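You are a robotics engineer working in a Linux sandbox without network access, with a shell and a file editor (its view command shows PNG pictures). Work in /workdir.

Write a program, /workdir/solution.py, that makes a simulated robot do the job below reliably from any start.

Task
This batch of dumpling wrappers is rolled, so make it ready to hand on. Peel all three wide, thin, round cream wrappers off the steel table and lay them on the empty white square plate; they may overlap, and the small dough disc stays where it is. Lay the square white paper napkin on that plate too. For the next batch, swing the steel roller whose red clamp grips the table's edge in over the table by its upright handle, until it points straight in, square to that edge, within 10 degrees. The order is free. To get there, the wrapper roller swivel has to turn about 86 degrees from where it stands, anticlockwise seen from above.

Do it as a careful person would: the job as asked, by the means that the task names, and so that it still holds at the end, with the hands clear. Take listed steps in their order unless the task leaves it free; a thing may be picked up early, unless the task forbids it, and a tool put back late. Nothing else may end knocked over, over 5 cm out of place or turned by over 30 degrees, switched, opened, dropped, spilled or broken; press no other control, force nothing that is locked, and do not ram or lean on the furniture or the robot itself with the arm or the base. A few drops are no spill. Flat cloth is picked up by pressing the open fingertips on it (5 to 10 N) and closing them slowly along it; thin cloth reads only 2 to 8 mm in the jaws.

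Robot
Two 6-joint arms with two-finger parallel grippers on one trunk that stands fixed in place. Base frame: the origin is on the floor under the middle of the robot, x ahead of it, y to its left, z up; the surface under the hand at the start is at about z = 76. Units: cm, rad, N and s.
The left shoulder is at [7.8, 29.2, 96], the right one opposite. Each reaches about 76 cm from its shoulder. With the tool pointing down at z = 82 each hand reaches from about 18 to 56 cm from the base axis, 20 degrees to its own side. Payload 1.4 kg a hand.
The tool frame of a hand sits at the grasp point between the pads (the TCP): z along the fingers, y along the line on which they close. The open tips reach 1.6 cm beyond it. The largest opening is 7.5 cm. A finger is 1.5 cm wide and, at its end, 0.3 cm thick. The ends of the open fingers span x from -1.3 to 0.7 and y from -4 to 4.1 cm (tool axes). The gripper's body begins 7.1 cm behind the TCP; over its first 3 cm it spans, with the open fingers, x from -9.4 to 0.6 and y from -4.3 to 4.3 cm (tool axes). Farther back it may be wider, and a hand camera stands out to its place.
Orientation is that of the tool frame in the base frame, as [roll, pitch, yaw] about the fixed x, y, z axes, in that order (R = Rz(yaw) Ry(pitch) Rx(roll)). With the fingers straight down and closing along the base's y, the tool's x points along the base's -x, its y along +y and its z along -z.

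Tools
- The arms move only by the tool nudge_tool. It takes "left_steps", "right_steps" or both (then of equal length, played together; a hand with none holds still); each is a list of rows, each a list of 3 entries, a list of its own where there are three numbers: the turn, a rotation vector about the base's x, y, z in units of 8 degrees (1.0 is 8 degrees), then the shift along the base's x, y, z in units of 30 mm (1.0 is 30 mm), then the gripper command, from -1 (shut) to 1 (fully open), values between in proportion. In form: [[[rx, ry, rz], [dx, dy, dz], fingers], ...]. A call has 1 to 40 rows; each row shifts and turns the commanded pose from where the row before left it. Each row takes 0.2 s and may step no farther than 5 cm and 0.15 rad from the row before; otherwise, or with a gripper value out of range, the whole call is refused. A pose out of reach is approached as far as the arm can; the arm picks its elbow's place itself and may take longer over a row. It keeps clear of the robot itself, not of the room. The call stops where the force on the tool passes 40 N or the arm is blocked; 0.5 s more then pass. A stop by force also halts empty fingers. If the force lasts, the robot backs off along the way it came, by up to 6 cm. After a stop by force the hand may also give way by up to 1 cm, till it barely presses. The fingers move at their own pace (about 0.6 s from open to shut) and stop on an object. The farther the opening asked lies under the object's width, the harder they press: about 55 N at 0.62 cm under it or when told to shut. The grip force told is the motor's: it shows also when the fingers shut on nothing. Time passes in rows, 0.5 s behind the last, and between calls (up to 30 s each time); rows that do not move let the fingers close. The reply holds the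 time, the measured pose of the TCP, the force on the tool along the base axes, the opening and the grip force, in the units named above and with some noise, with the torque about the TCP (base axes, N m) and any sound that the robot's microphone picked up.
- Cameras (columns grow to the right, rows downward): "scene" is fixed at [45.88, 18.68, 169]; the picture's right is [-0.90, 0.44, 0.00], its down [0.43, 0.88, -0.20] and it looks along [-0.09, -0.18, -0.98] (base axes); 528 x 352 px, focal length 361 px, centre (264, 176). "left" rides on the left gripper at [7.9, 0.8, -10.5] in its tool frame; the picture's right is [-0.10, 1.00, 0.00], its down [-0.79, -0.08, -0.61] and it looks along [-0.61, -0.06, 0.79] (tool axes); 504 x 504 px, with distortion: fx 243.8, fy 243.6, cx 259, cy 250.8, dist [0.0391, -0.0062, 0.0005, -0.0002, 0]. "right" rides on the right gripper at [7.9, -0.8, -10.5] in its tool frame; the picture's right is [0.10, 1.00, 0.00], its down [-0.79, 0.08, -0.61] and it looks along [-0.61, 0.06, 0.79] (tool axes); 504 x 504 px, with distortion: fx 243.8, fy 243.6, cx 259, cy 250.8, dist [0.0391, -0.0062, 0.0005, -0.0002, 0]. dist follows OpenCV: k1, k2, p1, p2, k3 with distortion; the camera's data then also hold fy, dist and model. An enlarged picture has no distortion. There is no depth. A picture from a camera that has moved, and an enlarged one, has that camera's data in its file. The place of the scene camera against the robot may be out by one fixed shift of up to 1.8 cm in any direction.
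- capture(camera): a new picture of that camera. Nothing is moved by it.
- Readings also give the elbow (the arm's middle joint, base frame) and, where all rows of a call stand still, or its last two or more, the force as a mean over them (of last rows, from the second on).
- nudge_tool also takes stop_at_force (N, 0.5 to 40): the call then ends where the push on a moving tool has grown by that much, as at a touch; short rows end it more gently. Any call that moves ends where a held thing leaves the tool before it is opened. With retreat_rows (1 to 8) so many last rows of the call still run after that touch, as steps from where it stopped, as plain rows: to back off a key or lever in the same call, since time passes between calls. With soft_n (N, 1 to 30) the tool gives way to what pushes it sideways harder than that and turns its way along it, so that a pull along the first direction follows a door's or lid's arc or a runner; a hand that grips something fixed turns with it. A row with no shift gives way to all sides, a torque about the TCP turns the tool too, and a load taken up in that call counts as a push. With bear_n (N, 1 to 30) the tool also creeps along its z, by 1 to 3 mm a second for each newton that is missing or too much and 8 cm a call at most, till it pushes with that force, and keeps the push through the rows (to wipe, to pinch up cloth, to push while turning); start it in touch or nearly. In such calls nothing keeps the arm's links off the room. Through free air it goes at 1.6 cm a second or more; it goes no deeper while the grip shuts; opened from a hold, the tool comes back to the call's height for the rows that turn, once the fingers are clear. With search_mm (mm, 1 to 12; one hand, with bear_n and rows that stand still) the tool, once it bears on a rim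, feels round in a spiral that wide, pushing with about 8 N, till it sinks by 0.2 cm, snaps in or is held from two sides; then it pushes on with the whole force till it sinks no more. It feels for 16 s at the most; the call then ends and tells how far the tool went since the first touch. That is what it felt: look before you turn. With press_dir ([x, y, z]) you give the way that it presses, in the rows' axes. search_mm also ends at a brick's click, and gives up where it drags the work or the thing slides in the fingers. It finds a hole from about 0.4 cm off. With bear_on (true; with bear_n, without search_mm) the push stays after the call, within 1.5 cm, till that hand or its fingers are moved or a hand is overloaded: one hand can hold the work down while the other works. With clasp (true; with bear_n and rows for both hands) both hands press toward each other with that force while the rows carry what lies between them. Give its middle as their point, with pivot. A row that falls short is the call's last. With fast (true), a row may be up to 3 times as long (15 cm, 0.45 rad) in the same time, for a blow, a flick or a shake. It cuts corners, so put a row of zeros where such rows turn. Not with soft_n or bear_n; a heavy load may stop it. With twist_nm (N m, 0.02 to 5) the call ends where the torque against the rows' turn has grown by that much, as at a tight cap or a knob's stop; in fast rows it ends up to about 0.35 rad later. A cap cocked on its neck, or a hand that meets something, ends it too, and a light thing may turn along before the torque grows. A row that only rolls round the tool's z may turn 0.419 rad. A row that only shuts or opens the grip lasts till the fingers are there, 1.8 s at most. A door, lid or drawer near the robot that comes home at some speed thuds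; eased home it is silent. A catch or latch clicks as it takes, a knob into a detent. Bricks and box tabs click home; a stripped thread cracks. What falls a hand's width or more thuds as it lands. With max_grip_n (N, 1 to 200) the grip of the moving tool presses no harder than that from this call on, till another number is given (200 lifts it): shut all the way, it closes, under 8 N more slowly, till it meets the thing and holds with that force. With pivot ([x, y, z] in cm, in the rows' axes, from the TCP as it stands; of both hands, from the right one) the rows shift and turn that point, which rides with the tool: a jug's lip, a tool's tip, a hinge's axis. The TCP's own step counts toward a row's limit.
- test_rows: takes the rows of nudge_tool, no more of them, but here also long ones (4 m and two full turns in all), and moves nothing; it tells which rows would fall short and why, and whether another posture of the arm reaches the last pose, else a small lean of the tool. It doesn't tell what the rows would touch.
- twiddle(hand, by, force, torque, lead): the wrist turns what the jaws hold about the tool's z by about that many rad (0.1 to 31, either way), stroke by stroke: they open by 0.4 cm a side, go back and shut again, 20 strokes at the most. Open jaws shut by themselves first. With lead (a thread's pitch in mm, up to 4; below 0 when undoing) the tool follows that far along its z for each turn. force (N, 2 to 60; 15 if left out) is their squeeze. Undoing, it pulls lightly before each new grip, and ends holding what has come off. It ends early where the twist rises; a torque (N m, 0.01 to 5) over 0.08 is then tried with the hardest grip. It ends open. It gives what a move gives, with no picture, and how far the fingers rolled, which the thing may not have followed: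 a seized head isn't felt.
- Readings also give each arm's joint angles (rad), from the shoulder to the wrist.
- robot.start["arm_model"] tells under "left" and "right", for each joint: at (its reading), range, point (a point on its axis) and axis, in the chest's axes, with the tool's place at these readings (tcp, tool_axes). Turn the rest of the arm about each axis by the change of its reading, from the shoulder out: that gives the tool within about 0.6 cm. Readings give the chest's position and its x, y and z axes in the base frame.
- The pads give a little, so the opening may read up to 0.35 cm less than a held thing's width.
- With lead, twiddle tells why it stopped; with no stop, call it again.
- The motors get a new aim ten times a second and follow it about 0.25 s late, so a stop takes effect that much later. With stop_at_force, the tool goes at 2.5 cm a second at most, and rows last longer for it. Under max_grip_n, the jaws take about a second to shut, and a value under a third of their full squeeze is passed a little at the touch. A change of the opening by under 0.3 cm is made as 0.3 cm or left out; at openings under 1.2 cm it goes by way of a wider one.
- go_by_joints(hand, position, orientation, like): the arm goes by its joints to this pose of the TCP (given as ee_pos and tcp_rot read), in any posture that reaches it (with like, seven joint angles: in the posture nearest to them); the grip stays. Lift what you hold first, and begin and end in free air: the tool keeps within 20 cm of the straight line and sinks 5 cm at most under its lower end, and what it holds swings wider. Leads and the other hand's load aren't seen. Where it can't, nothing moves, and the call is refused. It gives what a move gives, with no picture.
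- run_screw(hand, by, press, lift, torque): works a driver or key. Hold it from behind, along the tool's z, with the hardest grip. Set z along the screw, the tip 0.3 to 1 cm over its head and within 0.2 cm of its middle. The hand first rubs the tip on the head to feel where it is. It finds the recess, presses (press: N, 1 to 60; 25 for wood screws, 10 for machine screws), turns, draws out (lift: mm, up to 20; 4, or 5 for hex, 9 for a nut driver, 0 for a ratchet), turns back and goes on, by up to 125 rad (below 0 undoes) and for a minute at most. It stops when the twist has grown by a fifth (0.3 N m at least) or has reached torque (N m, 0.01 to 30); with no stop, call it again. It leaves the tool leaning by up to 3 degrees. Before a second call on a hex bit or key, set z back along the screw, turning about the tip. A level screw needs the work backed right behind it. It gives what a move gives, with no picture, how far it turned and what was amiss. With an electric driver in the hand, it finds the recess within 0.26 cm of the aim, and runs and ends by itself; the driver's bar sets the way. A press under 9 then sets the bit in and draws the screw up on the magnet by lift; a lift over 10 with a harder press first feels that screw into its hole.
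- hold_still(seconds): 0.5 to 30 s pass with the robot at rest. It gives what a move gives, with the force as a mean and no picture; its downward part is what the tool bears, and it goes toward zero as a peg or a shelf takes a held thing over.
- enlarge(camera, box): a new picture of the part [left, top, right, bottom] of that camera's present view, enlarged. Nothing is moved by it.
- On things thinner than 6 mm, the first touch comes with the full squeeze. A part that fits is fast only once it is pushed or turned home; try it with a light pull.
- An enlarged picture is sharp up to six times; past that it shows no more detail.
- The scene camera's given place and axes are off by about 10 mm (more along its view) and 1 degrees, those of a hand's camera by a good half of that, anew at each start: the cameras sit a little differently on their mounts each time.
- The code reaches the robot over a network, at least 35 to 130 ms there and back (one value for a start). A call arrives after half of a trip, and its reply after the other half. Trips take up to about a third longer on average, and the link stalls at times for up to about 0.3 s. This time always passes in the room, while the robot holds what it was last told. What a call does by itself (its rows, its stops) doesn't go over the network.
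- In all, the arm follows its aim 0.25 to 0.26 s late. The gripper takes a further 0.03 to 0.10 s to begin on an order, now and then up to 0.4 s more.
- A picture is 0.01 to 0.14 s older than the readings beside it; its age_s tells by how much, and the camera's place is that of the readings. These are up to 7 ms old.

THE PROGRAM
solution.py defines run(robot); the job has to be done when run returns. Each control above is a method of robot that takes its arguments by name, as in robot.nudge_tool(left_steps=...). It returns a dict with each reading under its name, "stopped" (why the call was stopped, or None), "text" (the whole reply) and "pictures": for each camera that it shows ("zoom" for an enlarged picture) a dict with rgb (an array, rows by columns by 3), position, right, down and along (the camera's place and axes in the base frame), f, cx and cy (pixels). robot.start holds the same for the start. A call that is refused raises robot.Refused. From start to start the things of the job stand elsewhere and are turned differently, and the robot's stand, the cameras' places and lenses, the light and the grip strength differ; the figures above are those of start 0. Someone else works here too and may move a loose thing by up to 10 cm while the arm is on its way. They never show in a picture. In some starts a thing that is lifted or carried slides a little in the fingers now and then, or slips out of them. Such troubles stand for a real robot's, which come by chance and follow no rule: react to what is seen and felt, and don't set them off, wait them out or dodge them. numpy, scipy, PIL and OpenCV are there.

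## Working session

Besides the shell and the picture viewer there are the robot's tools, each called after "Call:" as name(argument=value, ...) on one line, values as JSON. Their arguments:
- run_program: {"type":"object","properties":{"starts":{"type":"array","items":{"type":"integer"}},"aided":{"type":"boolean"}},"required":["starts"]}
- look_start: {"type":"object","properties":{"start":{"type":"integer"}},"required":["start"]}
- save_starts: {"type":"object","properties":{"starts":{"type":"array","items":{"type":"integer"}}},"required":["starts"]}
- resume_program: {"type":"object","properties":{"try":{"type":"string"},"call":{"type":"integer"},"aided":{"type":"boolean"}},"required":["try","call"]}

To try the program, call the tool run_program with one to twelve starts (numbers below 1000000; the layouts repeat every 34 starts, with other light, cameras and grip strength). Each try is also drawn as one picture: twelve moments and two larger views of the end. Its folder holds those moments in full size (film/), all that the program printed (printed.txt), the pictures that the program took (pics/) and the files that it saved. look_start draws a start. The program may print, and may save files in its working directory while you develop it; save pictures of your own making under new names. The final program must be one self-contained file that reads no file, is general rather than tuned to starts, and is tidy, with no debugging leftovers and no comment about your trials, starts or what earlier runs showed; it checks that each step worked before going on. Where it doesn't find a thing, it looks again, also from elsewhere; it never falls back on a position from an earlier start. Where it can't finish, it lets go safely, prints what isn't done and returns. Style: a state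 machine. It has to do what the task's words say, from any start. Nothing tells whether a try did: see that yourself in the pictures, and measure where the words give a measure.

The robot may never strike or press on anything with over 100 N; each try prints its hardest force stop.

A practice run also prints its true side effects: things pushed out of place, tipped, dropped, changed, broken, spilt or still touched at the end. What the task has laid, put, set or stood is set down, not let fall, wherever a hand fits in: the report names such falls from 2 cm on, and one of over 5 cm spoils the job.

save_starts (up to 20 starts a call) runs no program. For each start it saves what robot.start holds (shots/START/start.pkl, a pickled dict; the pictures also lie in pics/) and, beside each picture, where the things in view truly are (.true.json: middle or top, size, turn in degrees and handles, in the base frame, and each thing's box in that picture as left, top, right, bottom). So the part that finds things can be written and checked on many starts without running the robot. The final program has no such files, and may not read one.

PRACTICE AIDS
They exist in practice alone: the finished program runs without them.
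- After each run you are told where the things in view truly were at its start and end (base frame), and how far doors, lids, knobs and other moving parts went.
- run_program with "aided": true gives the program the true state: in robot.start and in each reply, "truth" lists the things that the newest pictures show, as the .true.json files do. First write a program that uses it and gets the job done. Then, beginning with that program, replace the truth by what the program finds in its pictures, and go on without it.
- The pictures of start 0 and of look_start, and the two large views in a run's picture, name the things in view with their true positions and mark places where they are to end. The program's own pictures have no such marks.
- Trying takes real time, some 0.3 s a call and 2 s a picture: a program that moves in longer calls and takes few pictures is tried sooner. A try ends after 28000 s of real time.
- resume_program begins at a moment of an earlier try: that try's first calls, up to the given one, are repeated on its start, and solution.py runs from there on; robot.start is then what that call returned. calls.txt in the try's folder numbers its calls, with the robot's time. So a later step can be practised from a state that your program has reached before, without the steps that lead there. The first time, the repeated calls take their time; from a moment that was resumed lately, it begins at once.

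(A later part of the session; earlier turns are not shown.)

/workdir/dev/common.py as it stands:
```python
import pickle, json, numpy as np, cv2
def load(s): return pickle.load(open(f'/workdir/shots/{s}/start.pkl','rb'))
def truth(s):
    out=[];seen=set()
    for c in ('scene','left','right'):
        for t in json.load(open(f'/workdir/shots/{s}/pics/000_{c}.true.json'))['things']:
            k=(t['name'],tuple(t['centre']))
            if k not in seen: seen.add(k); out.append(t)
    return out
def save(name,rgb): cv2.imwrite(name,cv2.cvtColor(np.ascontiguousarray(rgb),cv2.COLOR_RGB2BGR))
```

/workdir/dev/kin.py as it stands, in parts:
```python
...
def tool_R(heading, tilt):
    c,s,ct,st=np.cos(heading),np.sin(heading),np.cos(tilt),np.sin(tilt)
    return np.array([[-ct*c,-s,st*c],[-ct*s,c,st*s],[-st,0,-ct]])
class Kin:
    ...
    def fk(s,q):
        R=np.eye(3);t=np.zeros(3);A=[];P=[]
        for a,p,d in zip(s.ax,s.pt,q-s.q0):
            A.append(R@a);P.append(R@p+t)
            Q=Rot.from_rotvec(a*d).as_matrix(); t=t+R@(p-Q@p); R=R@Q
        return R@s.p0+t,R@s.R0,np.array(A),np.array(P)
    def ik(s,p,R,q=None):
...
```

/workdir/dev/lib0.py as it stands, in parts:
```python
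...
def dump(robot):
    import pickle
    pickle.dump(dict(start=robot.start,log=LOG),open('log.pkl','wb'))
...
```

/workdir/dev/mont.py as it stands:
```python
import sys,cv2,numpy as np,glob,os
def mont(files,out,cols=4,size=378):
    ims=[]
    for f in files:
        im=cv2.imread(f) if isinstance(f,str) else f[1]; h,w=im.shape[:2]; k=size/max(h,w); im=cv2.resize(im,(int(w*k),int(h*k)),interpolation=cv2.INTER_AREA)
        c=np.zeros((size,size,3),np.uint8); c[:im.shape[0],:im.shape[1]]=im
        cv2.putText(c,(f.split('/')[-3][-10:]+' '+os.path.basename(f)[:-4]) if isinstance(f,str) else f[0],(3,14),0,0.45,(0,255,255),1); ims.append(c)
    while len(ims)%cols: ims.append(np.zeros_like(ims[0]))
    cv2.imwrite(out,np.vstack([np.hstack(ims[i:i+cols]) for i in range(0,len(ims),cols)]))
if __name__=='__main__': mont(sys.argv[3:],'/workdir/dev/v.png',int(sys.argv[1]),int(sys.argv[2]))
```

View /workdir/dev/v.png

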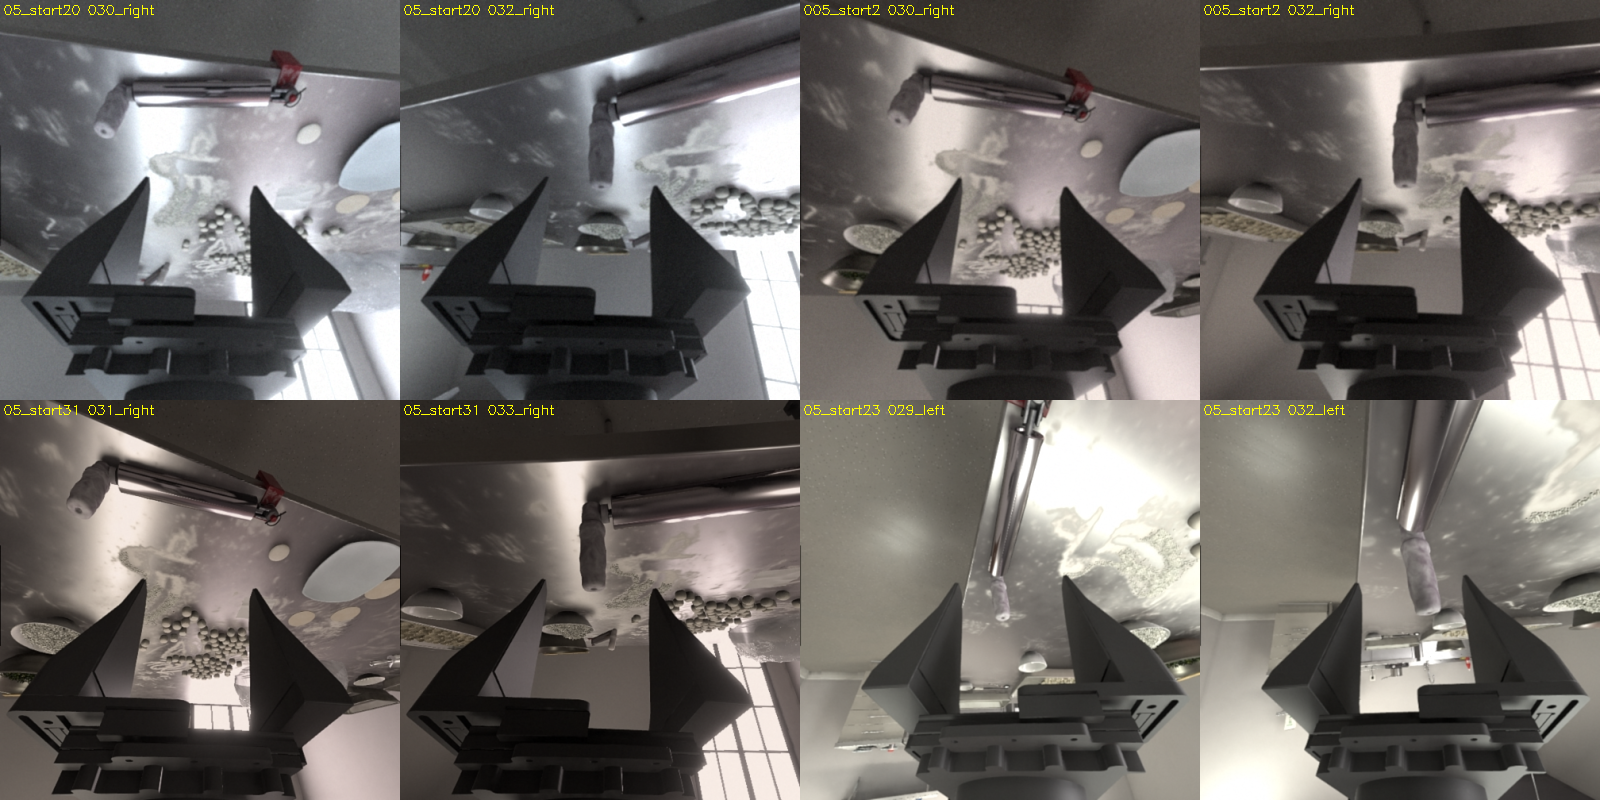

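```bash
cd /workdir/dev
cat > vis0.py <<'E'
import numpy as np, cv2
def project(pic,P):
    v=np.asarray(P,float)-pic['position']
    d=v@pic['along']; dd=np.where(d>1,d,1); x=v@pic['right']/dd; y=v@pic['down']/dd
    r2=x*x+y*y; ok=(d>1)&(r2<2.6)
    if 'dist' in pic:
        k1,k2,p1,p2,k3=pic['dist']; g=1+r2*(k1+r2*(k2+r2*k3))
        x,y=x*g+2*p1*x*y+p2*(r2+2*x*x),y*g+p1*(r2+2*y*y)+2*p2*x*y
    return np.stack([np.where(ok,pic['cx']+pic['f']*x,-99),np.where(ok,pic['cy']+pic.get('fy',pic['f'])*y,-99)],-1)
def top_view(pic,z,x0,x1,y0,y1,res):
    X,Y=np.meshgrid(np.arange(x0,x1,1/res),np.arange(y0,y1,1/res),indexing='ij')
    uv=project(pic,np.stack([X,Y,np.full_like(X,z)],-1)).astype(np.float32)
    return cv2.remap(pic['rgb'],uv[...,0],uv[...,1],cv2.INTER_LINEAR)
E
cat > t1.py <<'E'
from common import *; from vis0 import *; from mont import mont
out=[]
for s in (20,2,31,27):
    D=pickle.load(open(f'../runs/005_start{s}/log.pkl','rb')); T=truth(s)
    P=[e for e in D['log'] if 'pic' in e]
    for e in [P[0],P[3],P[4],P[9],P[10]]:
        cx,cy=(55,5) if s!=27 else (40,35)
        if e['tag']=='roller': cx,cy=(45,-18) if s!=27 else (50,10)
        im=top_view(e['pic'],76.1,cx-32,cx+32,cy-32,cy+32,5).copy()
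        f=lambda p:(int((p[1]-cy+32)*5),int((p[0]-cx+32)*5))
        for t in T:
            if 'dumpling' in t['name']: cv2.circle(im,f(t['centre']),20,(255,0,0),1)
            if 'disc' in t['name']: cv2.circle(im,f(t['centre']),11,(255,0,0),1)
            if 'napkin' in t['name']: cv2.polylines(im,[np.array([f(c) for c in t['corners']])],True,(0,255,0),1)
            if 'swivel' in t['name']: cv2.circle(im,f(t['pivot']),3,(0,255,0),1)
        out.append((f"{s} {e['tag']}",im[...,::-1]))
mont(out,'v.png',5,320)
E
python3 t1.py
```

```text
(no output)
```

View /workdir/dev/v.png

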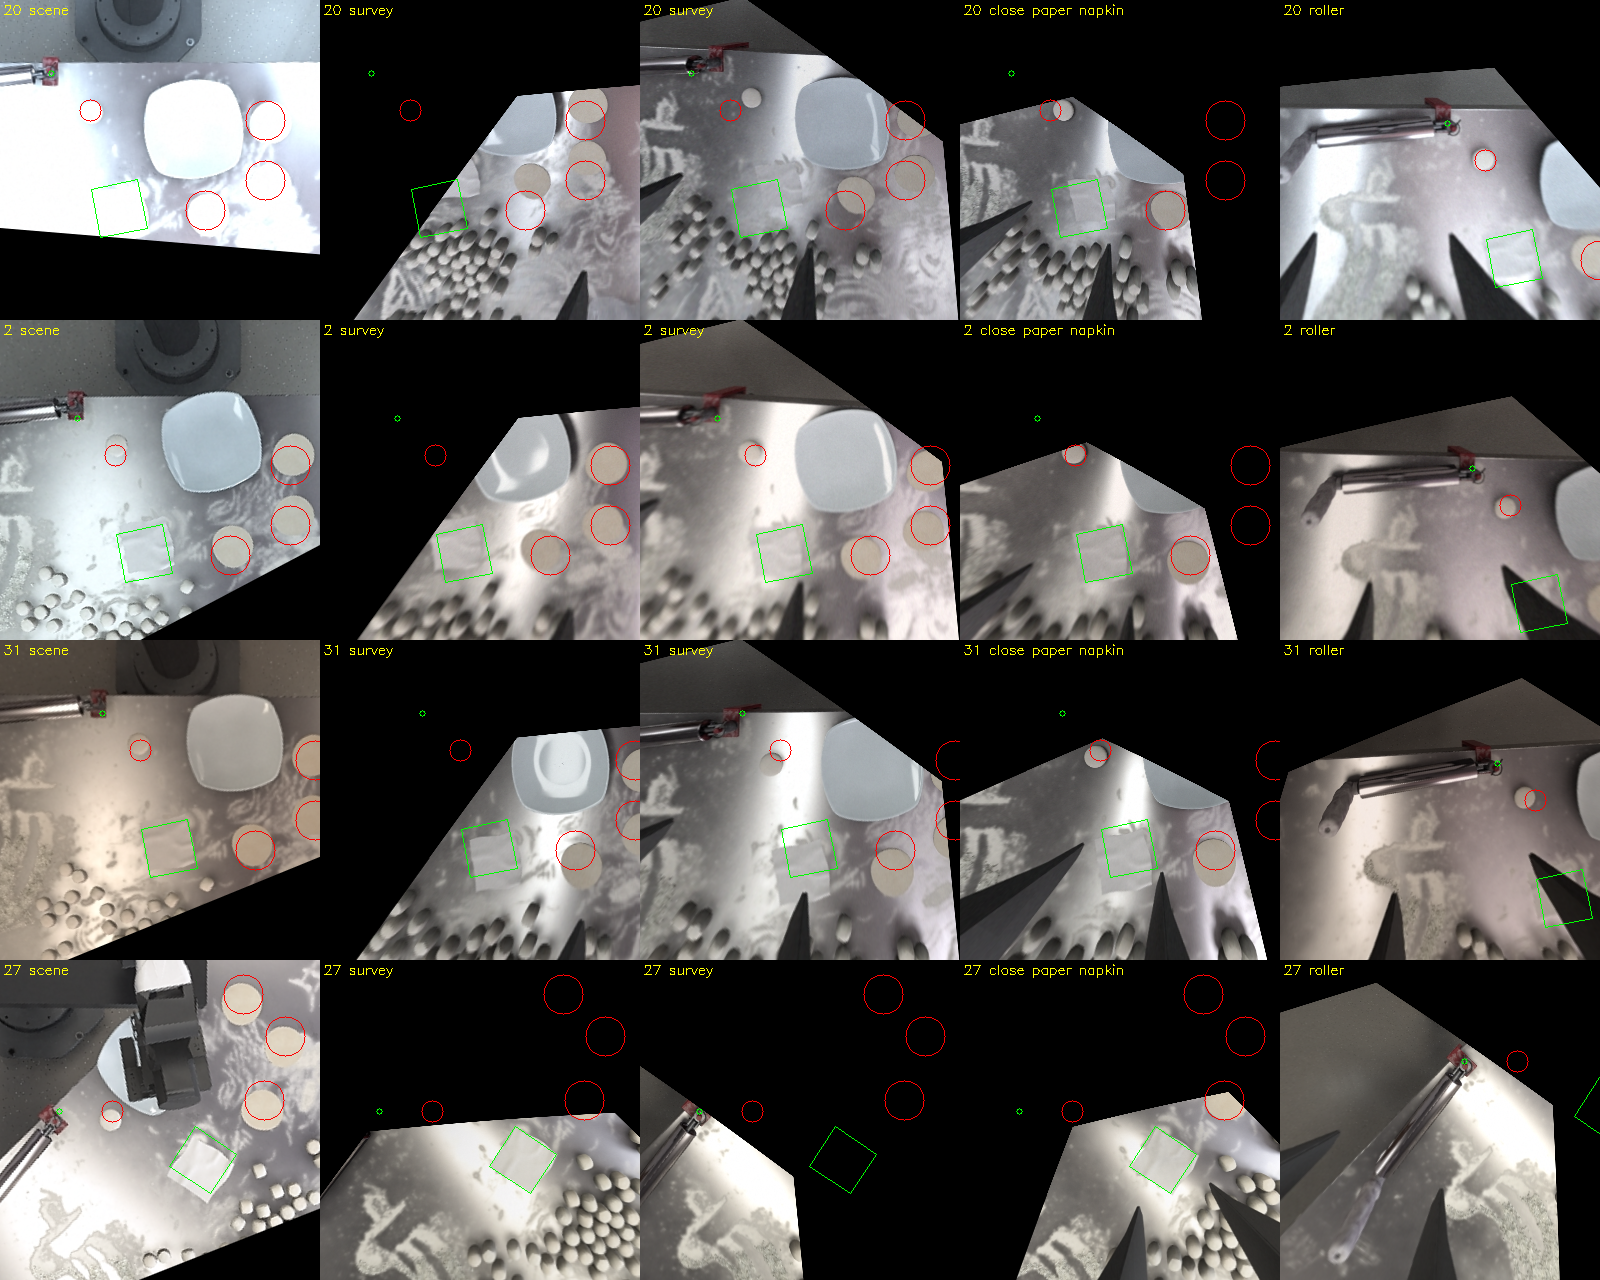

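```bash
cd /workdir/dev; cat > t2.py <<'E'
from common import *; from kin import *
import re
for s in (20,2,31,12):
    D=pickle.load(open(f'../runs/005_start{s}/log.pkl','rb')); K=Kin(D['start'],'left'); A=[];B=[];E=[]
    for e in D['log']:
        if e.get('hand')!='left': continue
        r=e['r']; q=np.array(r['left_joint angles'])[[0,1,3,4,5,6]]
        if np.linalg.norm(e['cp']-r['left_ee_pos'])>1.5: continue
        p,R,ax,pt=K.fk(q); Rm=Rot.from_euler('xyz',r['left_tcp_rot']).as_matrix()
        E.append(np.linalg.norm(p-r['left_ee_pos']))
        J=np.vstack([np.cross(ax,p-pt).T/100,ax.T])
        dq=np.linalg.solve(J,np.r_[(np.array(r['left_ee_pos'])-e['cp'])/100,Rot.from_matrix(Rm@e['cR'].T).as_rotvec()])
        A.append(dq);B.append(J.T@np.r_[r['left_force'],r['left_moment']])
    A=np.array(A);B=np.array(B)
    print(s,'K',((B*B).sum(0)/(A*B).sum(0)).round(1),'corr',[round(np.corrcoef(A[:,i],B[:,i])[0,1],2) for i in range(6)],'tau max',np.abs(B).max(0).round(2),'fk err',np.round(max(E),2))
K=Kin(load(2),'left')
rows=[]
for l in open('../runs/004_start2/printed.txt'):
    if l.startswith('====='): th=np.radians(float(l.split('tilt')[1].split()[0]))
    if l.startswith('down'):
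        v=[np.array([float(x) for x in m.replace(',',' ').split()]) for m in re.findall(r'\[([^\]]+)\]',l)]
        pos,cmd,re_,F,M=v[:5]; hd=np.arctan2(cmd[1]-30,cmd[0]-6); q,_=K.ik(pos,Rot.from_rotvec(np.radians(re_)).as_matrix()@tool_R(hd,th)); p,R,ax,pt=K.fk(q)
        J=np.vstack([np.cross(ax,p-pt).T/100,ax.T]); dq=np.linalg.solve(J,np.r_[(pos-cmd)/100,np.radians(re_)])
        if cmd[2]<76.7: print(dq.round(3)[1:4],(J.T@np.r_[F,M]).round(2)[1:4],((J.T@np.r_[F,M])/dq).round(0)[1:4])
E
python3 t2.py
```

```text
20 K [-2545.1   585.1   227.6  -467.8   -35.6    27.8] corr [np.float64(0.06), np.float64(0.03), np.float64(0.7), np.float64(-0.68), np.float64(-0.64), np.float64(0.51)] tau max [0.39 1.55 2.13 1.66 0.21 0.16] fk err 0.08
2 K [1241.6 -105.1  155.  -364.4  145.2   14.4] corr [np.float64(-0.36), np.float64(-0.46), np.float64(0.57), np.float64(-0.57), np.float64(0.45), np.float64(0.83)] tau max [0.61 1.51 2.79 2.62 0.2  0.09] fk err 0.06
31 K [ 798.5 -150.9  320.3 -371.   108.1   35.6] corr [np.float64(-0.1), np.float64(-0.71), np.float64(0.57), np.float64(-0.59), np.float64(0.29), np.float64(0.29)] tau max [0.5  2.27 3.55 3.16 0.23 0.13] fk err 0.07
12 K [ 137.2  -88.   147.6 -363.6   45.1   12.7] corr [np.float64(0.09), np.float64(-0.59), np.float64(0.92), np.float64(-0.44), np.float64(0.51), np.float64(0.74)] tau max [0.41 1.71 2.76 2.31 0.17 0.13] fk err 0.07
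[-0.017 -0.021  0.019] [-1.27 -0.67 -0.  ] [75. 31. -0.]
[-0.025 -0.026  0.024] [-2.27 -1.37 -0.19] [90. 52. -8.]
[-0.041  0.036 -0.023] [-1.82 -1.43 -0.71] [ 44. -40.  31.]
[-0.046  0.031 -0.029] [-1.7  -1.49 -0.87] [ 37. -48.  30.]
[-0.028  0.014 -0.009] [-1.17 -0.89 -0.46] [ 42. -64.  52.]
[-0.038  0.02  -0.014] [-1.93 -2.03 -1.37] [  51. -102.  101.]
[-0.03   0.014 -0.008] [-0.64  0.58  0.98] [  21.   42. -123.]
[-0.036  0.023 -0.017] [-1.47 -0.59  0.01] [ 41. -26.  -1.]
```

```bash
cd /workdir/dev; cat > t3.py <<'E'
from common import *; from kin import *
from scipy.optimize import least_squares
K=Kin(load(2),'left')
data=[(46,15,2.2,3.7,4.7,9.3),(58,24.3,3.26,6.2,8.8,10.2),(63.5,37.9,3.75,7,10.2,9)]
def defl(c,r,th,F):
    p=np.array([6+r,30,77.6]); q,_=K.ik(p,tool_R(0,np.radians(th))); p,R,ax,pt=K.fk(q)
    J=np.vstack([np.cross(ax,p-pt).T/100,ax.T]); d=J@(np.array([1/80,c[0],c[1],c[2],.1,.1])*(J.T@[0,0,F,0,0,0]))
    return np.array([d[0]*100,d[2]*100,-np.degrees(d[4])])
f=lambda c:np.concatenate([(defl(c,r+dr,th+dt,F)-[dr,dz,dt])*[1,.7,.5] for r,th,dr,dz,dt,F in data])
o=least_squares(f,[1/80,1/80,1/20],bounds=(0,1)); print(1/o.x,o.fun.round(2))
for c in ([1/80,1/80,1/40],[1/80,1/80,1/20],[1/80,1/80,1/10]): print(f(c).round(2))
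for r,th in ((25,15),(35,15),(45,15),(53,20),(60,30),(64,38)): print(r,th,defl([1/80,1/80,1/20],r,th,6).round(1))
E
python3 t3.py
cat > t4.py <<'E'
from common import *
from mont import mont
import sys
# gripper silhouette: pixels that are dark in most pictures
for hand in ('left','right'):
    A=np.array([load(s)['pictures'][hand]['rgb'].astype(float).mean(2) for s in range(34)])
    m=np.percentile(A,15,axis=0); M=np.percentile(A,50,axis=0)
    cv2.imwrite(f'{hand}_med.png',np.clip(np.hstack([m,M])*2.5,0,255))
im=np.vstack([cv2.imread('left_med.png'),cv2.imread('right_med.png')])
for y in range(0,1008,504):
  for k in range(0,504,50):
    cv2.line(im,(0,y+k),(1008,y+k),(0,120,0),1); cv2.putText(im,str(k),(0,y+k+10),0,.35,(0,255,255))
for x in (0,504):
  for k in range(0,504,50): cv2.line(im,(x+k,0),(x+k,1008),(0,120,0),1); cv2.putText(im,str(k),(x+k,20),0,.35,(0,255,255))
cv2.imwrite('v.png',im)
E
python3 t4.py
```

```text
[ 74.42891451 149.24375862  18.22302139] [-0.06 -0.36  0.35  0.06 -0.06  0.11 -0.28  0.14 -0.04]
[ 0.11 -0.26  0.33 -0.15  0.   -0.29 -0.65  0.04 -0.76]
[ 0.33 -0.24  0.59  0.39  0.16  0.4   0.    0.39  0.21]
[ 0.77 -0.19  1.12  1.48  0.48  1.78  1.3   1.1   2.14]
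25 15 [1.  0.6 2.1]
35 15 [1.2 1.1 2.6]
45 15 [1.4 1.8 3.2]
53 20 [1.7 2.6 4.1]
60 30 [2.  3.5 5.3]
64 38 [2.3 4.3 6.2][ WARN:0@0.646] global loadsave.cpp:1063 imwrite_ Unsupported depth image for selected encoder is fallbacked to CV_8U.
```

View /workdir/dev/v.png

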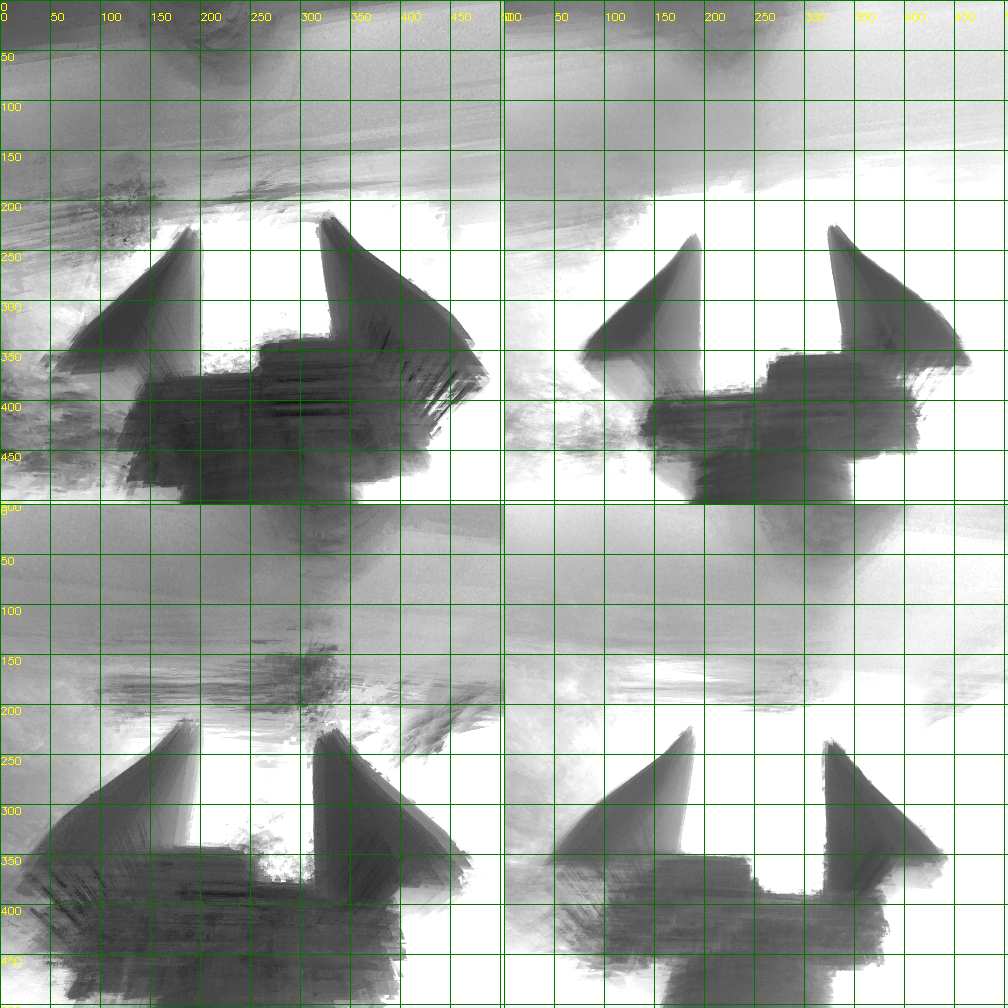

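```bash
cd /workdir/dev
cat > vis1.py <<'E'
import numpy as np, cv2
from scipy import ndimage, signal
from vis0 import project
HAND_OUTLINE=np.array([(0,504),(0,350),(170,205),(205,205),(208,330),(305,330),(305,203),(345,203),(504,350),(504,504)])
def smooth(a,s): return cv2.GaussianBlur(a,(0,0),s)
class Top:
    def __init__(s,pic,z,centre,half,res):
        s.pic,s.z,s.res=pic,z,res
        s.origin=np.array(centre[:2],float)-half
        n=int(2*half*res); g=np.arange(n)/res
        X,Y=np.meshgrid(s.origin[0]+g,s.origin[1]+g,indexing='ij')
        uv=project(pic,np.stack([X,Y,np.full_like(X,z)],-1)).astype(np.float32)
        free=np.zeros(pic['rgb'].shape[:2],np.uint8); free[3:-3,3:-3]=1
        if 'dist' in pic: cv2.fillPoly(free,[HAND_OUTLINE],0)
        v=np.stack([X,Y,np.full_like(X,z)],-1)-pic['position']; dist=np.linalg.norm(v,axis=-1)
        s.detail=pic['f']/dist*(-v[...,2]/dist)
        s.valid=(cv2.remap(free,uv[...,0],uv[...,1],cv2.INTER_NEAREST)>0)&(s.detail>1.6)
        src=smooth(pic['rgb'].astype(np.float32),0.7)
        s.rgb=cv2.remap(src,uv[...,0],uv[...,1],cv2.INTER_CUBIC,borderMode=cv2.BORDER_REPLICATE)
        r,g,b=np.moveaxis(np.log(np.clip(s.rgb,0,255)+25),-1,0)
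        s.chan=np.stack([(r+g+b)/3,(r+g)/2-b,g-(r+b)/2],-1)
        sm=smooth(s.chan,max(0.8,0.14*res))
        gx,gy=np.gradient(sm,1/res,axis=(0,1))
        ok=s.valid&(s.rgb.min(-1)<250)
        lev=np.percentile(np.hypot(gx,gy)[ok],30,axis=0) if ok.sum()>50 else np.ones(3)
        s.lev=lev=np.maximum(lev,[0.01,0.004,0.004])
        s.grad=(gx+1j*gy)/lev*[1,1,0.7]*s.valid[...,None]
        T=(np.abs(s.grad)**2).sum(-1)
        s.power=np.sqrt(T)
        s.field=(s.grad**2).sum(-1)/(T+KNEE**2)
    def index(s,p): return (np.asarray(p)[...,:2]-s.origin)*s.res
    def at(s,a,p):
        i=s.index(p); return ndimage.map_coordinates(a,[i[...,0],i[...,1]],order=1,cval=0)
    def match(s,outline):
        t=np.roll(outline,-1,0)-np.roll(outline,1,0); n=t[:,1]-1j*t[:,0]; n=(n/np.abs(n))**2
        h=int(np.abs(outline).max()*s.res)+4; k=np.zeros((2*h+1,2*h+1),complex)
        i=np.round(outline*s.res).astype(int)+h
        np.add.at(k,(i[:,0],i[:,1]),np.conj(n)/len(n))
        k=ndimage.gaussian_filter(k,0.2*s.res)
        return signal.fftconvolve(s.field,k[::-1,::-1],'same').real
    def peaks(s,m,n,apart):
        top=(m==ndimage.maximum_filter(m,int(apart*s.res)*2+1))&(m>0.05)&s.valid
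        i=np.argwhere(top); i=i[np.argsort(-m[top])[:n]]
        return i
    def trace(s,centre,radii,slack):
        n=len(radii); a=np.arange(n)*2*np.pi/n; u=np.stack([np.cos(a),np.sin(a)],-1)
        base=u*radii[:,None]; t=np.roll(base,-1,0)-np.roll(base,1,0); nn=t[:,1]-1j*t[:,0]; nn/=np.abs(nn)
        off=np.arange(-slack,slack+1e-6,0.1)
        P=centre+base[:,None]+u[:,None]*off[None,:,None]
        f=s.at(s.field,P)*np.conj(nn**2)[:,None]
        e=f.real*(1+0.1*np.log1p(s.at(s.power,P)))
        m=len(off); cost=0.06*(np.arange(m)[:,None]-np.arange(m)[None])**2
        best=np.zeros(m); back=[]
        for k in range(2*n):
            c=best[None]-cost; b=c.argmax(1); best=c[np.arange(m),b]+e[k%n]; back.append(b)
        j=best.argmax(); path=np.zeros(n,int)
        for k in range(2*n-1,n//2-1,-1):
            if k<n+n//2: path[k%n]=j
            j=back[k][j]
        k=np.arange(n)
        return P[k,path],f.real[k,path],s.at(s.valid.astype(float),P[k,path])>0.99
KNEE=6
ANG=np.arange(72)*2*np.pi/72
U=np.stack([np.cos(ANG),np.sin(ANG)],-1)
def radii(half,power,turn=0):
    return half/(np.abs(np.cos(ANG-turn))**power+np.abs(np.sin(ANG-turn))**power)**(1/power)
def outline(half,power,turn=0):
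    a=np.arange(240)*2*np.pi/240
    r=half/(np.abs(np.cos(a))**power+np.abs(np.sin(a))**power)**(1/power)
    P=np.stack([r*np.cos(a+turn),r*np.sin(a+turn)],-1)
    return P
def find(top,half,power,n=6,scales=(0.9,1,1.1),slack=0.8):
    turns=[0] if power==2 else np.radians(np.arange(0,90,10))
    var=[(k,t) for k in scales for t in turns]
    M=np.array([top.match(outline(half*k,power,t)) for k,t in var]); m=M.max(0); out=[]
    for i in top.peaks(m,n,half*0.6):
        k,t=var[M[:,i[0],i[1]].argmax()]; c=top.origin+i/top.res
        P,e,ok=top.trace(c,radii(half*k,power,t),slack)
        if ok.mean()<0.5: continue
        inner=c+(P-c)[None]*np.linspace(0.1,0.8,8)[:,None,None]
        iv=top.at(top.valid.astype(float),inner)>0.99
        ci=np.stack([top.at(top.chan[...,j],inner)[iv] for j in range(3)],-1)
        d=(P-c)/np.linalg.norm(P-c,axis=1)[:,None]
        step=np.stack([(top.at(top.chan[...,j],P-0.6*d)-top.at(top.chan[...,j],P+0.6*d))[ok] for j in range(3)],-1)
        out.append(dict(c=P.mean(0),P=P,ok=ok,m=m[i[0],i[1]],edge=e[ok].mean(),low=np.percentile(e[ok],25),seen=ok.mean(),k=k,t=t,
            rough=np.mean(np.abs(top.at(top.field,inner))[iv]),col=np.median(ci,0),sd=ci.std(0),step=np.median(step,0),area=cv2.contourArea(P.astype(np.float32))))
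    return out
E
cat > t5.py <<'E'
from common import *; from vis1 import *; from mont import mont
import glob,time
R=[]
for s in (20,23,2,27,31,12):
    D=pickle.load(open(f'../runs/005_start{s}/log.pkl','rb')); T=truth(s)
    for n,e in enumerate([e for e in D['log'] if 'pic' in e]):
        if e['tag'] in('shut','handle'): continue
        pic=e['pic']
        top=Top(pic,76.1,(45,20),48,5)
        for name,key,half,power in (('W','dumpling',4.07,2),('N','napkin',4.8,12)):
            tr=np.array([t['centre'][:2] for t in T if key in t['name']])
            for f in find(top,half,power,n=8):
                d=np.linalg.norm(tr-f['c'],axis=1); f.update(name=name,s=s,n=n,tag=e['tag'],d=d.min(),true=tr[d.argmin()],pic=pic); R.append(f)
pickle.dump(R,open('t5.pkl','wb'))
import matplotlib; matplotlib.use('Agg'); import matplotlib.pyplot as plt
fig,ax=plt.subplots(2,3,figsize=(15,9))
for i,name in enumerate('WN'):
    for f in R:
        if f['name']!=name: continue
        c='r' if f['d']>6 else 'g' if f['d']<4 else 'b'
        ax[i,0].plot(f['edge'],f['rough'],c+'.'); ax[i,1].plot(f['edge'],f['step'][1],c+'.'); ax[i,2].plot(f['low'],f['sd'][0],c+'.')
plt.tight_layout();plt.savefig('v.png',dpi=90)
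E
time python3 t5.py
```

```text
Traceback (most recent call last):
  File "/workdir/dev/t5.py", line 15, in <module>
    import matplotlib; matplotlib.use('Agg'); import matplotlib.pyplot as plt
    ^^^^^^^^^^^^^^^^^
ModuleNotFoundError: No module named 'matplotlib'

real	0m27.751s
user	0m26.020s
sys	0m1.880s
```

```bash
cd /workdir/dev; cat > plot.py <<'E'
import numpy as np, cv2
def scatter(xs,ys,cs,title,W=500,H=400):
    im=np.full((H,W,3),255,np.uint8); xs=np.array(xs);ys=np.array(ys)
    x0,x1=np.nanpercentile(xs,[0,100]);y0,y1=np.nanpercentile(ys,[0.5,99.5])
    f=lambda x,y:(int(40+(x-x0)/(x1-x0+1e-9)*(W-55)),int(H-25-(np.clip(y,y0,y1)-y0)/(y1-y0+1e-9)*(H-50)))
    for t in np.linspace(0,1,6):
        x=x0+t*(x1-x0);y=y0+t*(y1-y0)
        cv2.line(im,f(x,y0),f(x,y1),(225,)*3);cv2.line(im,f(x0,y),f(x1,y),(225,)*3)
        cv2.putText(im,f'{x:.2f}',(f(x,y0)[0]-15,H-8),0,.38,(0,0,0));cv2.putText(im,f'{y:.2f}',(0,f(x0,y)[1]+4),0,.38,(0,0,0))
    C={'r':(0,0,255),'g':(0,160,0),'b':(255,0,0),'k':(0,0,0)}
    for o in 'rkbg':
        for x,y,c in zip(xs,ys,cs):
            if c==o and np.isfinite(x+y): cv2.circle(im,f(x,y),2,C[c],-1)
    cv2.putText(im,title,(60,15),0,.5,(0,0,0)); return im
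E
cat > t6.py <<'E'
from common import *; from plot import *
R=pickle.load(open('t5.pkl','rb')); rows=[]
for name in 'WN':
    F=[f for f in R if f['name']==name]; cs=['r' if f['d']>6 else 'g' if f['d']<4 else 'b' for f in F]; g=lambda k:[k(f) for f in F]
    rows.append(np.hstack([scatter(g(lambda f:f['edge']),g(lambda f:f['rough']),cs,name+' edge/rough'),scatter(g(lambda f:f['edge']),g(lambda f:f['step'][1]),cs,name+' edge/yellowstep'),scatter(g(lambda f:f['low']),g(lambda f:f['sd'][0]),cs,name+' low/sd')]))
cv2.imwrite('v.png',np.vstack(rows))
E
python3 t6.py; python3 -c "import torch" ; python3 -c "import sklearn"; python3 -c "import numba"
```

```text
Traceback (most recent call last):
  File "<string>", line 1, in <module>
    import torch
ModuleNotFoundError: No module named 'torch'
Traceback (most recent call last):
  File "<string>", line 1, in <module>
    import sklearn
ModuleNotFoundError: No module named 'sklearn'
Traceback (most recent call last):
  File "<string>", line 1, in <module>
    import numba
ModuleNotFoundError: No module named 'numba'
```

View /workdir/dev/v.png

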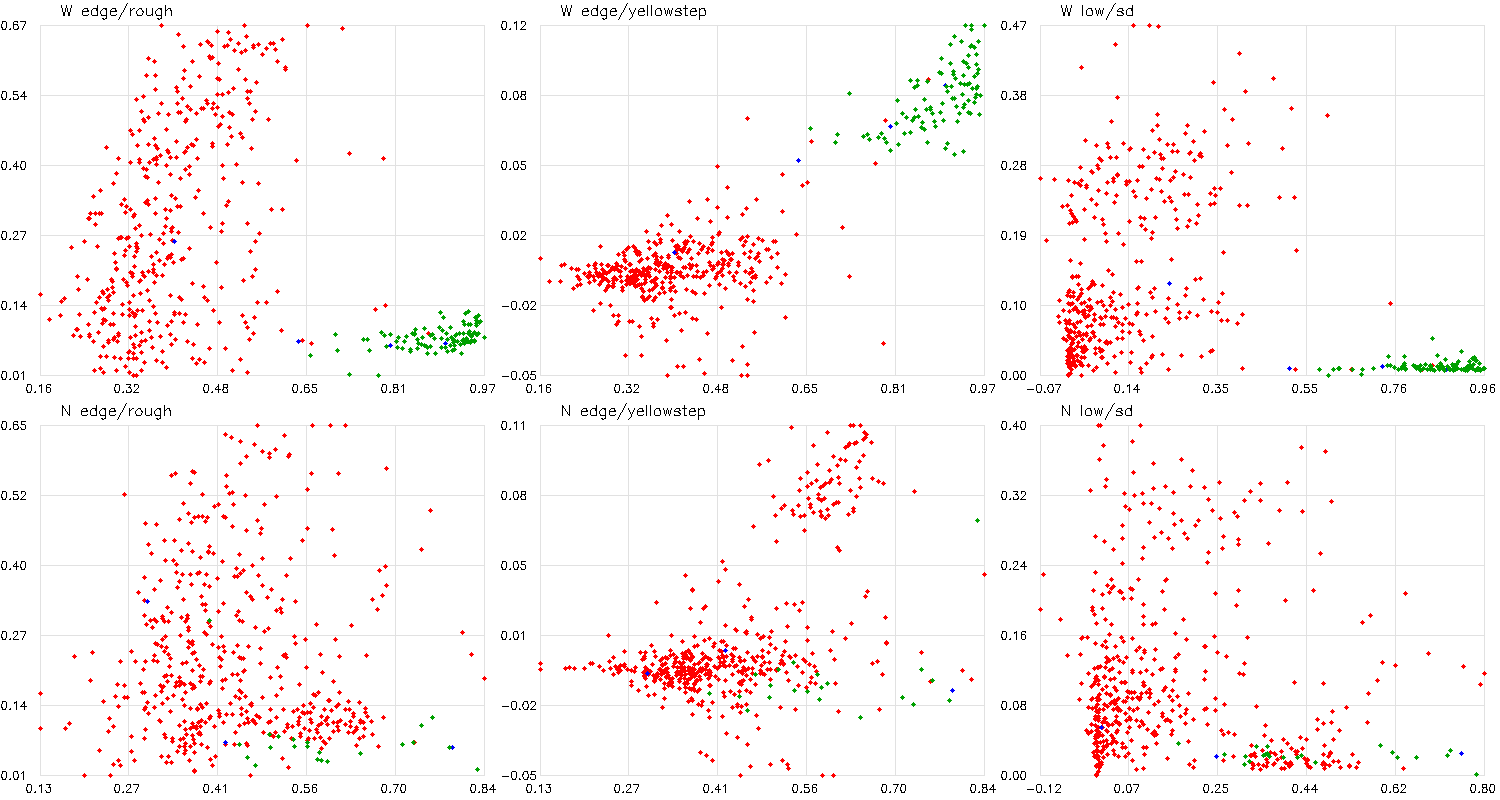

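```bash
cd /workdir/dev; cat > t7.py <<'E'
from common import *; from vis1 import *; from kin import *
from scipy.optimize import least_squares
R=pickle.load(open('t5.pkl','rb'))
for s in (20,23,2,27,31,12):
    D=pickle.load(open(f'../runs/005_start{s}/log.pkl','rb')); P=[e for e in D['log'] if 'pic' in e]; K=Kin(D['start'],'left')
    obs=[]
    for f in R:
        if f['s']==s and f['name']=='W' and P[f['n']]['cam']=='left' and f['edge']>0.7 and f['step'][1]>0.04 and f['d']<8 and f['seen']>0.7:
            e=P[f['n']]; pic=e['pic']; pts=np.c_[f['P'][f['ok']][::4],np.full(len(f['P'][f['ok']][::4]),76.1)]
            obs.append((f['n'],pic['position'],pts-pic['position'],f['true'],np.array(e['r']['left_ee_pos']),Rot.from_euler('xyz',e['r']['left_tcp_rot']).as_matrix(),np.array(e['r']['left_joint angles'])[[0,1,3,4,5,6]]))
    def res(x,mode,obs):
        out=[]
        for n,c,rays,tr,p,Rt,q in obs:
            if mode=='tool':
                Q=Rot.from_rotvec(Rt@x[:3]).as_matrix(); cc=p+Q@(c-p)+Rt@x[3:6]
            else:
                p0,R0,_,_=K.fk(q); p1,R1,_,_=K.fk(q+x[:6]); Q=R1@R0.T; cc=p+(p1-p0)+Q@(c-p)+Rt@x[6:9]
            r=rays@Q.T; X=cc+r*((76.1-cc[2])/r[:,2])[:,None]
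            out.append(np.linalg.norm(X[:,:2]-tr,axis=1)-4.08)
        pri=np.r_[x[:3]/0.1,x[3:]/2] if mode=='tool' else np.r_[x[:6]/0.05,x[6:]/0.5]
        return np.concatenate(out+[pri*0.3])
    r0=res(np.zeros(6),'tool',obs)
    o=least_squares(res,np.zeros(6),args=('tool',obs)); o2=least_squares(res,np.zeros(9),args=('joint',obs))
    print(s,len(obs),'rms0 %.2f tool %.2f'%(r0.std(),o.fun.std()),np.degrees(o.x[:3]).round(1),o.x[3:].round(1),'joint %.2f'%o2.fun.std(),np.degrees(o2.x[:6]).round(1),o2.x[6:].round(1))
    for n in sorted(set(b[0] for b in obs)):
        ob=[b for b in obs if b[0]==n]
        if len(ob)>=2 and s in(20,31):
            o=least_squares(res,np.zeros(6),args=('tool',ob)); print('     ',n,len(ob),'%.2f'%o.fun.std(),np.degrees(o.x[:3]).round(1),o.x[3:].round(1))
E
python3 t7.py
```

```text
Traceback (most recent call last):
  File "/workdir/dev/t7.py", line 10, in <module>
    obs.append((f['n'],pic['position'],pts-pic['position'],f['true'],np.array(e['r']['left_ee_pos']),Rot.from_euler('xyz',e['r']['left_tcp_rot']).as_matrix(),np.array(e['r']['left_joint angles'])[[0,1,3,4,5,6]]))
                                                                              ~~~~~~^^^^^^^^^^^^^^^
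KeyError: 'left_ee_pos'
```

```bash
cd /workdir/dev; python3 - <<'E'
s=open('t7.py').read()
s=s.replace("P=[e for e in D['log'] if 'pic' in e];","""P=[]
    for e in D['log']:
        if 'pic' in e: keys=list(e['r']); e['r']=last; P.append(e)
        else: last=e['r']
    if s==20: print(keys)
   """)
open('t7.py','w').write(s)
E
python3 t7.py
```

```text
['stopped', 'taken', 'truth']
20 14 rms0 1.69 tool 0.22 [ 1.  -6.7 -2.3] [ 0.4 -0.4  0.3] joint 0.23 [-0.1 -0.4 -1.3 -5.1 -1.   2.4] [ 3.2 -0.   0.9]
      3 3 0.11 [ 1.1 -4.5 -2.7] [-0.4  0.5 -1.2]
      4 2 0.09 [ 0.4 -5.  -2.5] [-0.2 -1.5 -1. ]
      5 2 0.08 [-1.5 -5.4 -2.1] [ 0.4 -1.  -0.4]
      6 2 0.10 [-0.1 -5.4 -2.2] [ 0.5 -1.4  0. ]
      7 2 0.10 [-1.4 -5.7 -2.7] [ 0.4 -0.9  0. ]
      8 2 0.10 [ 0.6 -3.9 -3.2] [-0.  -0.9 -0.9]
23 6 rms0 1.05 tool 0.22 [-1.8 -3.3  1.6] [0.2 0.6 0.7] joint 0.16 [ 1.2  1.4 -1.1 -2.3  1.6 -0.5] [1.1 0.9 0.2]
2 14 rms0 0.92 tool 0.12 [-1.3 -0.7 -3.3] [0.2 0.1 0.6] joint 0.12 [-0.   0.1  0.4 -1.1  1.3  3.2] [ 0.4 -0.1  0.4]
27 6 rms0 0.45 tool 0.15 [ 0.3 -1.3  1.7] [0.8 0.1 0.3] joint 0.13 [ 0.9 -0.1  1.  -1.7 -0.2 -1.2] [ 0.8  0.6 -0.1]
31 13 rms0 1.58 tool 0.26 [ 1.3  4.2 -0.9] [ 0.3 -0.2 -0.6] joint 0.20 [-1.   2.5 -2.3  5.1 -1.5 -0.2] [-1.7 -0.5 -1.2]
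      3 3 0.10 [ 1.7  2.3 -0.2] [ 1.  -0.3  0.4]
      5 2 0.08 [-1.1  1.3  0.3] [ 0.7 -0.9  0.3]
      6 2 0.07 [0.4 1.6 0.7] [0.8 0.3 0.8]
      7 2 0.08 [-1.2  1.6 -0.2] [ 0.4 -0.8  0.2]
      8 2 0.10 [ 0.3  4.  -0.6] [ 0.3 -0.1  0.2]
12 12 rms0 0.99 tool 0.18 [-2.8  1.9 -0.5] [-0.9  0.1  0.1] joint 0.16 [ 0.1  1.4 -0.9  1.8  2.6  0.6] [-1.6 -0.6 -0.4]
```

```bash
cd /workdir/dev
cat > t8.py <<'E'
from common import *; from vis1 import *; from kin import *
from scipy.optimize import least_squares
import itertools,time
def marks(pic):
    h=pic['position'][2]-76; a=pic['along'][:2]/np.linalg.norm(pic['along'][:2])
    top=Top(pic,76,pic['position'][:2]+a*h*0.6,min(36,h*1.2),6)
    Y=top.chan[...,0]; hp=smooth(Y,1.0)-smooth(Y,9); hp/=np.sqrt(smooth(hp*hp,12))+0.012
    im=np.clip(128+45*hp,0,255).astype(np.uint8)
    mask=cv2.erode((top.valid&(top.detail>2.5)).astype(np.uint8),np.ones((13,13)))
    kp=cv2.SIFT_create(1200,contrastThreshold=0.02).detect(im,mask)
    kp=list({k.pt:cv2.KeyPoint(*k.pt,max(k.size,5),0) for k in kp}.values())
    kp,des=cv2.SIFT_create().compute(im,kp)
    return np.array([top.origin+np.array(k.pt[::-1])/top.res for k in kp]),des,im
def pair(a,b):
    d=np.linalg.norm(a[1][:,None].astype(np.float32)-b[1][None],axis=-1) if 0 else np.sqrt(np.maximum((a[1]**2).sum(1)[:,None]+(b[1]**2).sum(1)[None]-2*a[1]@b[1].T,0))
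    d[np.linalg.norm(a[0][:,None]-b[0][None],axis=-1)>9]=1e4
    j=d.argmin(1); s=np.sort(d,1); ok=(s[:,0]<0.8*s[:,1])&(s[:,0]<300)&(d.argmin(0)[j]==np.arange(len(j)))
    p,q=a[0][ok],b[0][j[ok]]
    if len(p)<8: return None
    H,m=cv2.findHomography(p,q,cv2.RANSAC,0.3)
    if H is None or m.sum()<8: return None
    return p[m[:,0]>0],q[m[:,0]>0]
for s in (20,23,2,27,31,12):
    D=pickle.load(open(f'../runs/005_start{s}/log.pkl','rb')); V=[]
    for e in D['log']:
        if 'pic' not in e: last=e['r']
        elif e['cam']=='left' and e['tag'] not in('shut','handle'): V.append((e['pic'],np.array(last['left_ee_pos']),Rot.from_euler('xyz',last['left_tcp_rot']).as_matrix()))
    t=time.time(); M=[marks(v[0]) for v in V]
    if s==20: cv2.imwrite('v.png',np.hstack([cv2.resize(M[i][2],(400,400)) for i in (1,2,4,7)]))
    for use in ([0,1,2],range(len(V))):
        prs=[(i,j,pair(M[i],M[j])) for i,j in itertools.combinations(use,2)]; prs=[p for p in prs if p[2]]
        def land(x,i,P):
            pic,p,Rt=V[i]; c=pic['position']; Q=Rot.from_rotvec(Rt@x[:3]).as_matrix(); cc=p+Q@(c-p)+Rt@x[3:6]
            r=(np.c_[P,np.full(len(P),76)]-c)@Q.T; return (cc+r*((76-cc[2])/r[:,2])[:,None])[:,:2]
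        f=lambda x:np.concatenate([(land(x,i,p)-land(x,j,q)).ravel()/np.sqrt(max(len(p),15)/15) for i,j,(p,q) in prs]+[x[:3]/0.1,x[3:]/0.5])
        o=least_squares(f,np.zeros(6),loss='soft_l1',f_scale=0.5)
        print(s,[len(p[2][0]) for p in prs],'%.2f'%o.fun.std(),np.degrees(o.x[:3]).round(1),o.x[3:].round(1),round(time.time()-t,1))
E
python3 t8.py
```

```text
20 [22] 0.21 [ 0.6 -6.2 -2.9] [-0.1 -0.   0.2] 0.6
20 [22, 8, 39, 28, 106, 52, 44, 56, 47, 19, 12] 0.15 [ 0.8 -6.1 -2.7] [-1.5 -0.  -0.1] 0.8
23 [37] 0.11 [-2.  -3.6  1.6] [-0.1  0.   0.1] 0.9
23 [74, 37, 16, 32, 22, 93, 8] 0.63 [-1.8 -3.4  1.6] [-0.   0.2  0.4] 1.0
2 [22] 0.12 [-0.8 -0.7 -2.7] [-0.  -0.   0.1] 0.6
2 [22, 13, 39, 19, 10, 37, 20, 10, 43, 34] 0.13 [-1.2 -0.7 -3.2] [0.1 0.1 0.5] 0.7
27 [14, 40] 0.29 [-0.4  1.8  1.3] [-0.1  0.   0.9] 0.7
27 [14, 30, 61, 40, 90, 17, 110, 14, 8, 11] 0.14 [-0.3 -0.7  1. ] [0.  0.3 0.3] 0.9
31 [36] 0.22 [ 1.6  7.1 -0.5] [ 0.2 -0.  -0.5] 0.6
31 [36, 20, 9, 72, 20, 42, 39, 11, 32, 22, 34, 8, 56, 9, 9, 29, 9, 9] 0.16 [1.8 3.5 0. ] [ 1.3 -0.3 -0.7] 0.7
12 [50] 0.07 [-2.1  1.6  0.2] [ 0. -0.  0.] 0.6
12 [50, 19, 18, 87, 50, 8, 40, 29, 35, 49, 14] 0.10 [-2.7  1.5 -0.6] [-0.2  0.2  0.1] 0.7
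```

```bash
cd /workdir/dev
cat > t9.py <<'E'
from common import *; from vis1 import *; from mont import mont
R=pickle.load(open('t5.pkl','rb'))
F=[f for f in R if f['name']=='N' and f['step'][1]<0.04 and f['rough']<0.17 and f['sd'][0]<0.06]
F.sort(key=lambda f:-f['edge']); out=[]
for f in F[:54]:
    top=Top(f['pic'],76.1,f['c'],9,9); im=np.clip(top.rgb,0,255).astype(np.uint8)[...,::-1].copy()
    for p in top.index(f['P'])[::2]: cv2.circle(im,(int(p[1]),int(p[0])),0,(0,255,0) if f['d']<6.5 else (0,0,255),-1)
    out.append(('%d.%d %.2f %.2f %.3f'%(f['s'],f['n'],f['edge'],f['rough'],f['sd'][0]),im))
mont(out,'v.png',9,170)
E
python3 t9.py
```

```text
(no output)
```

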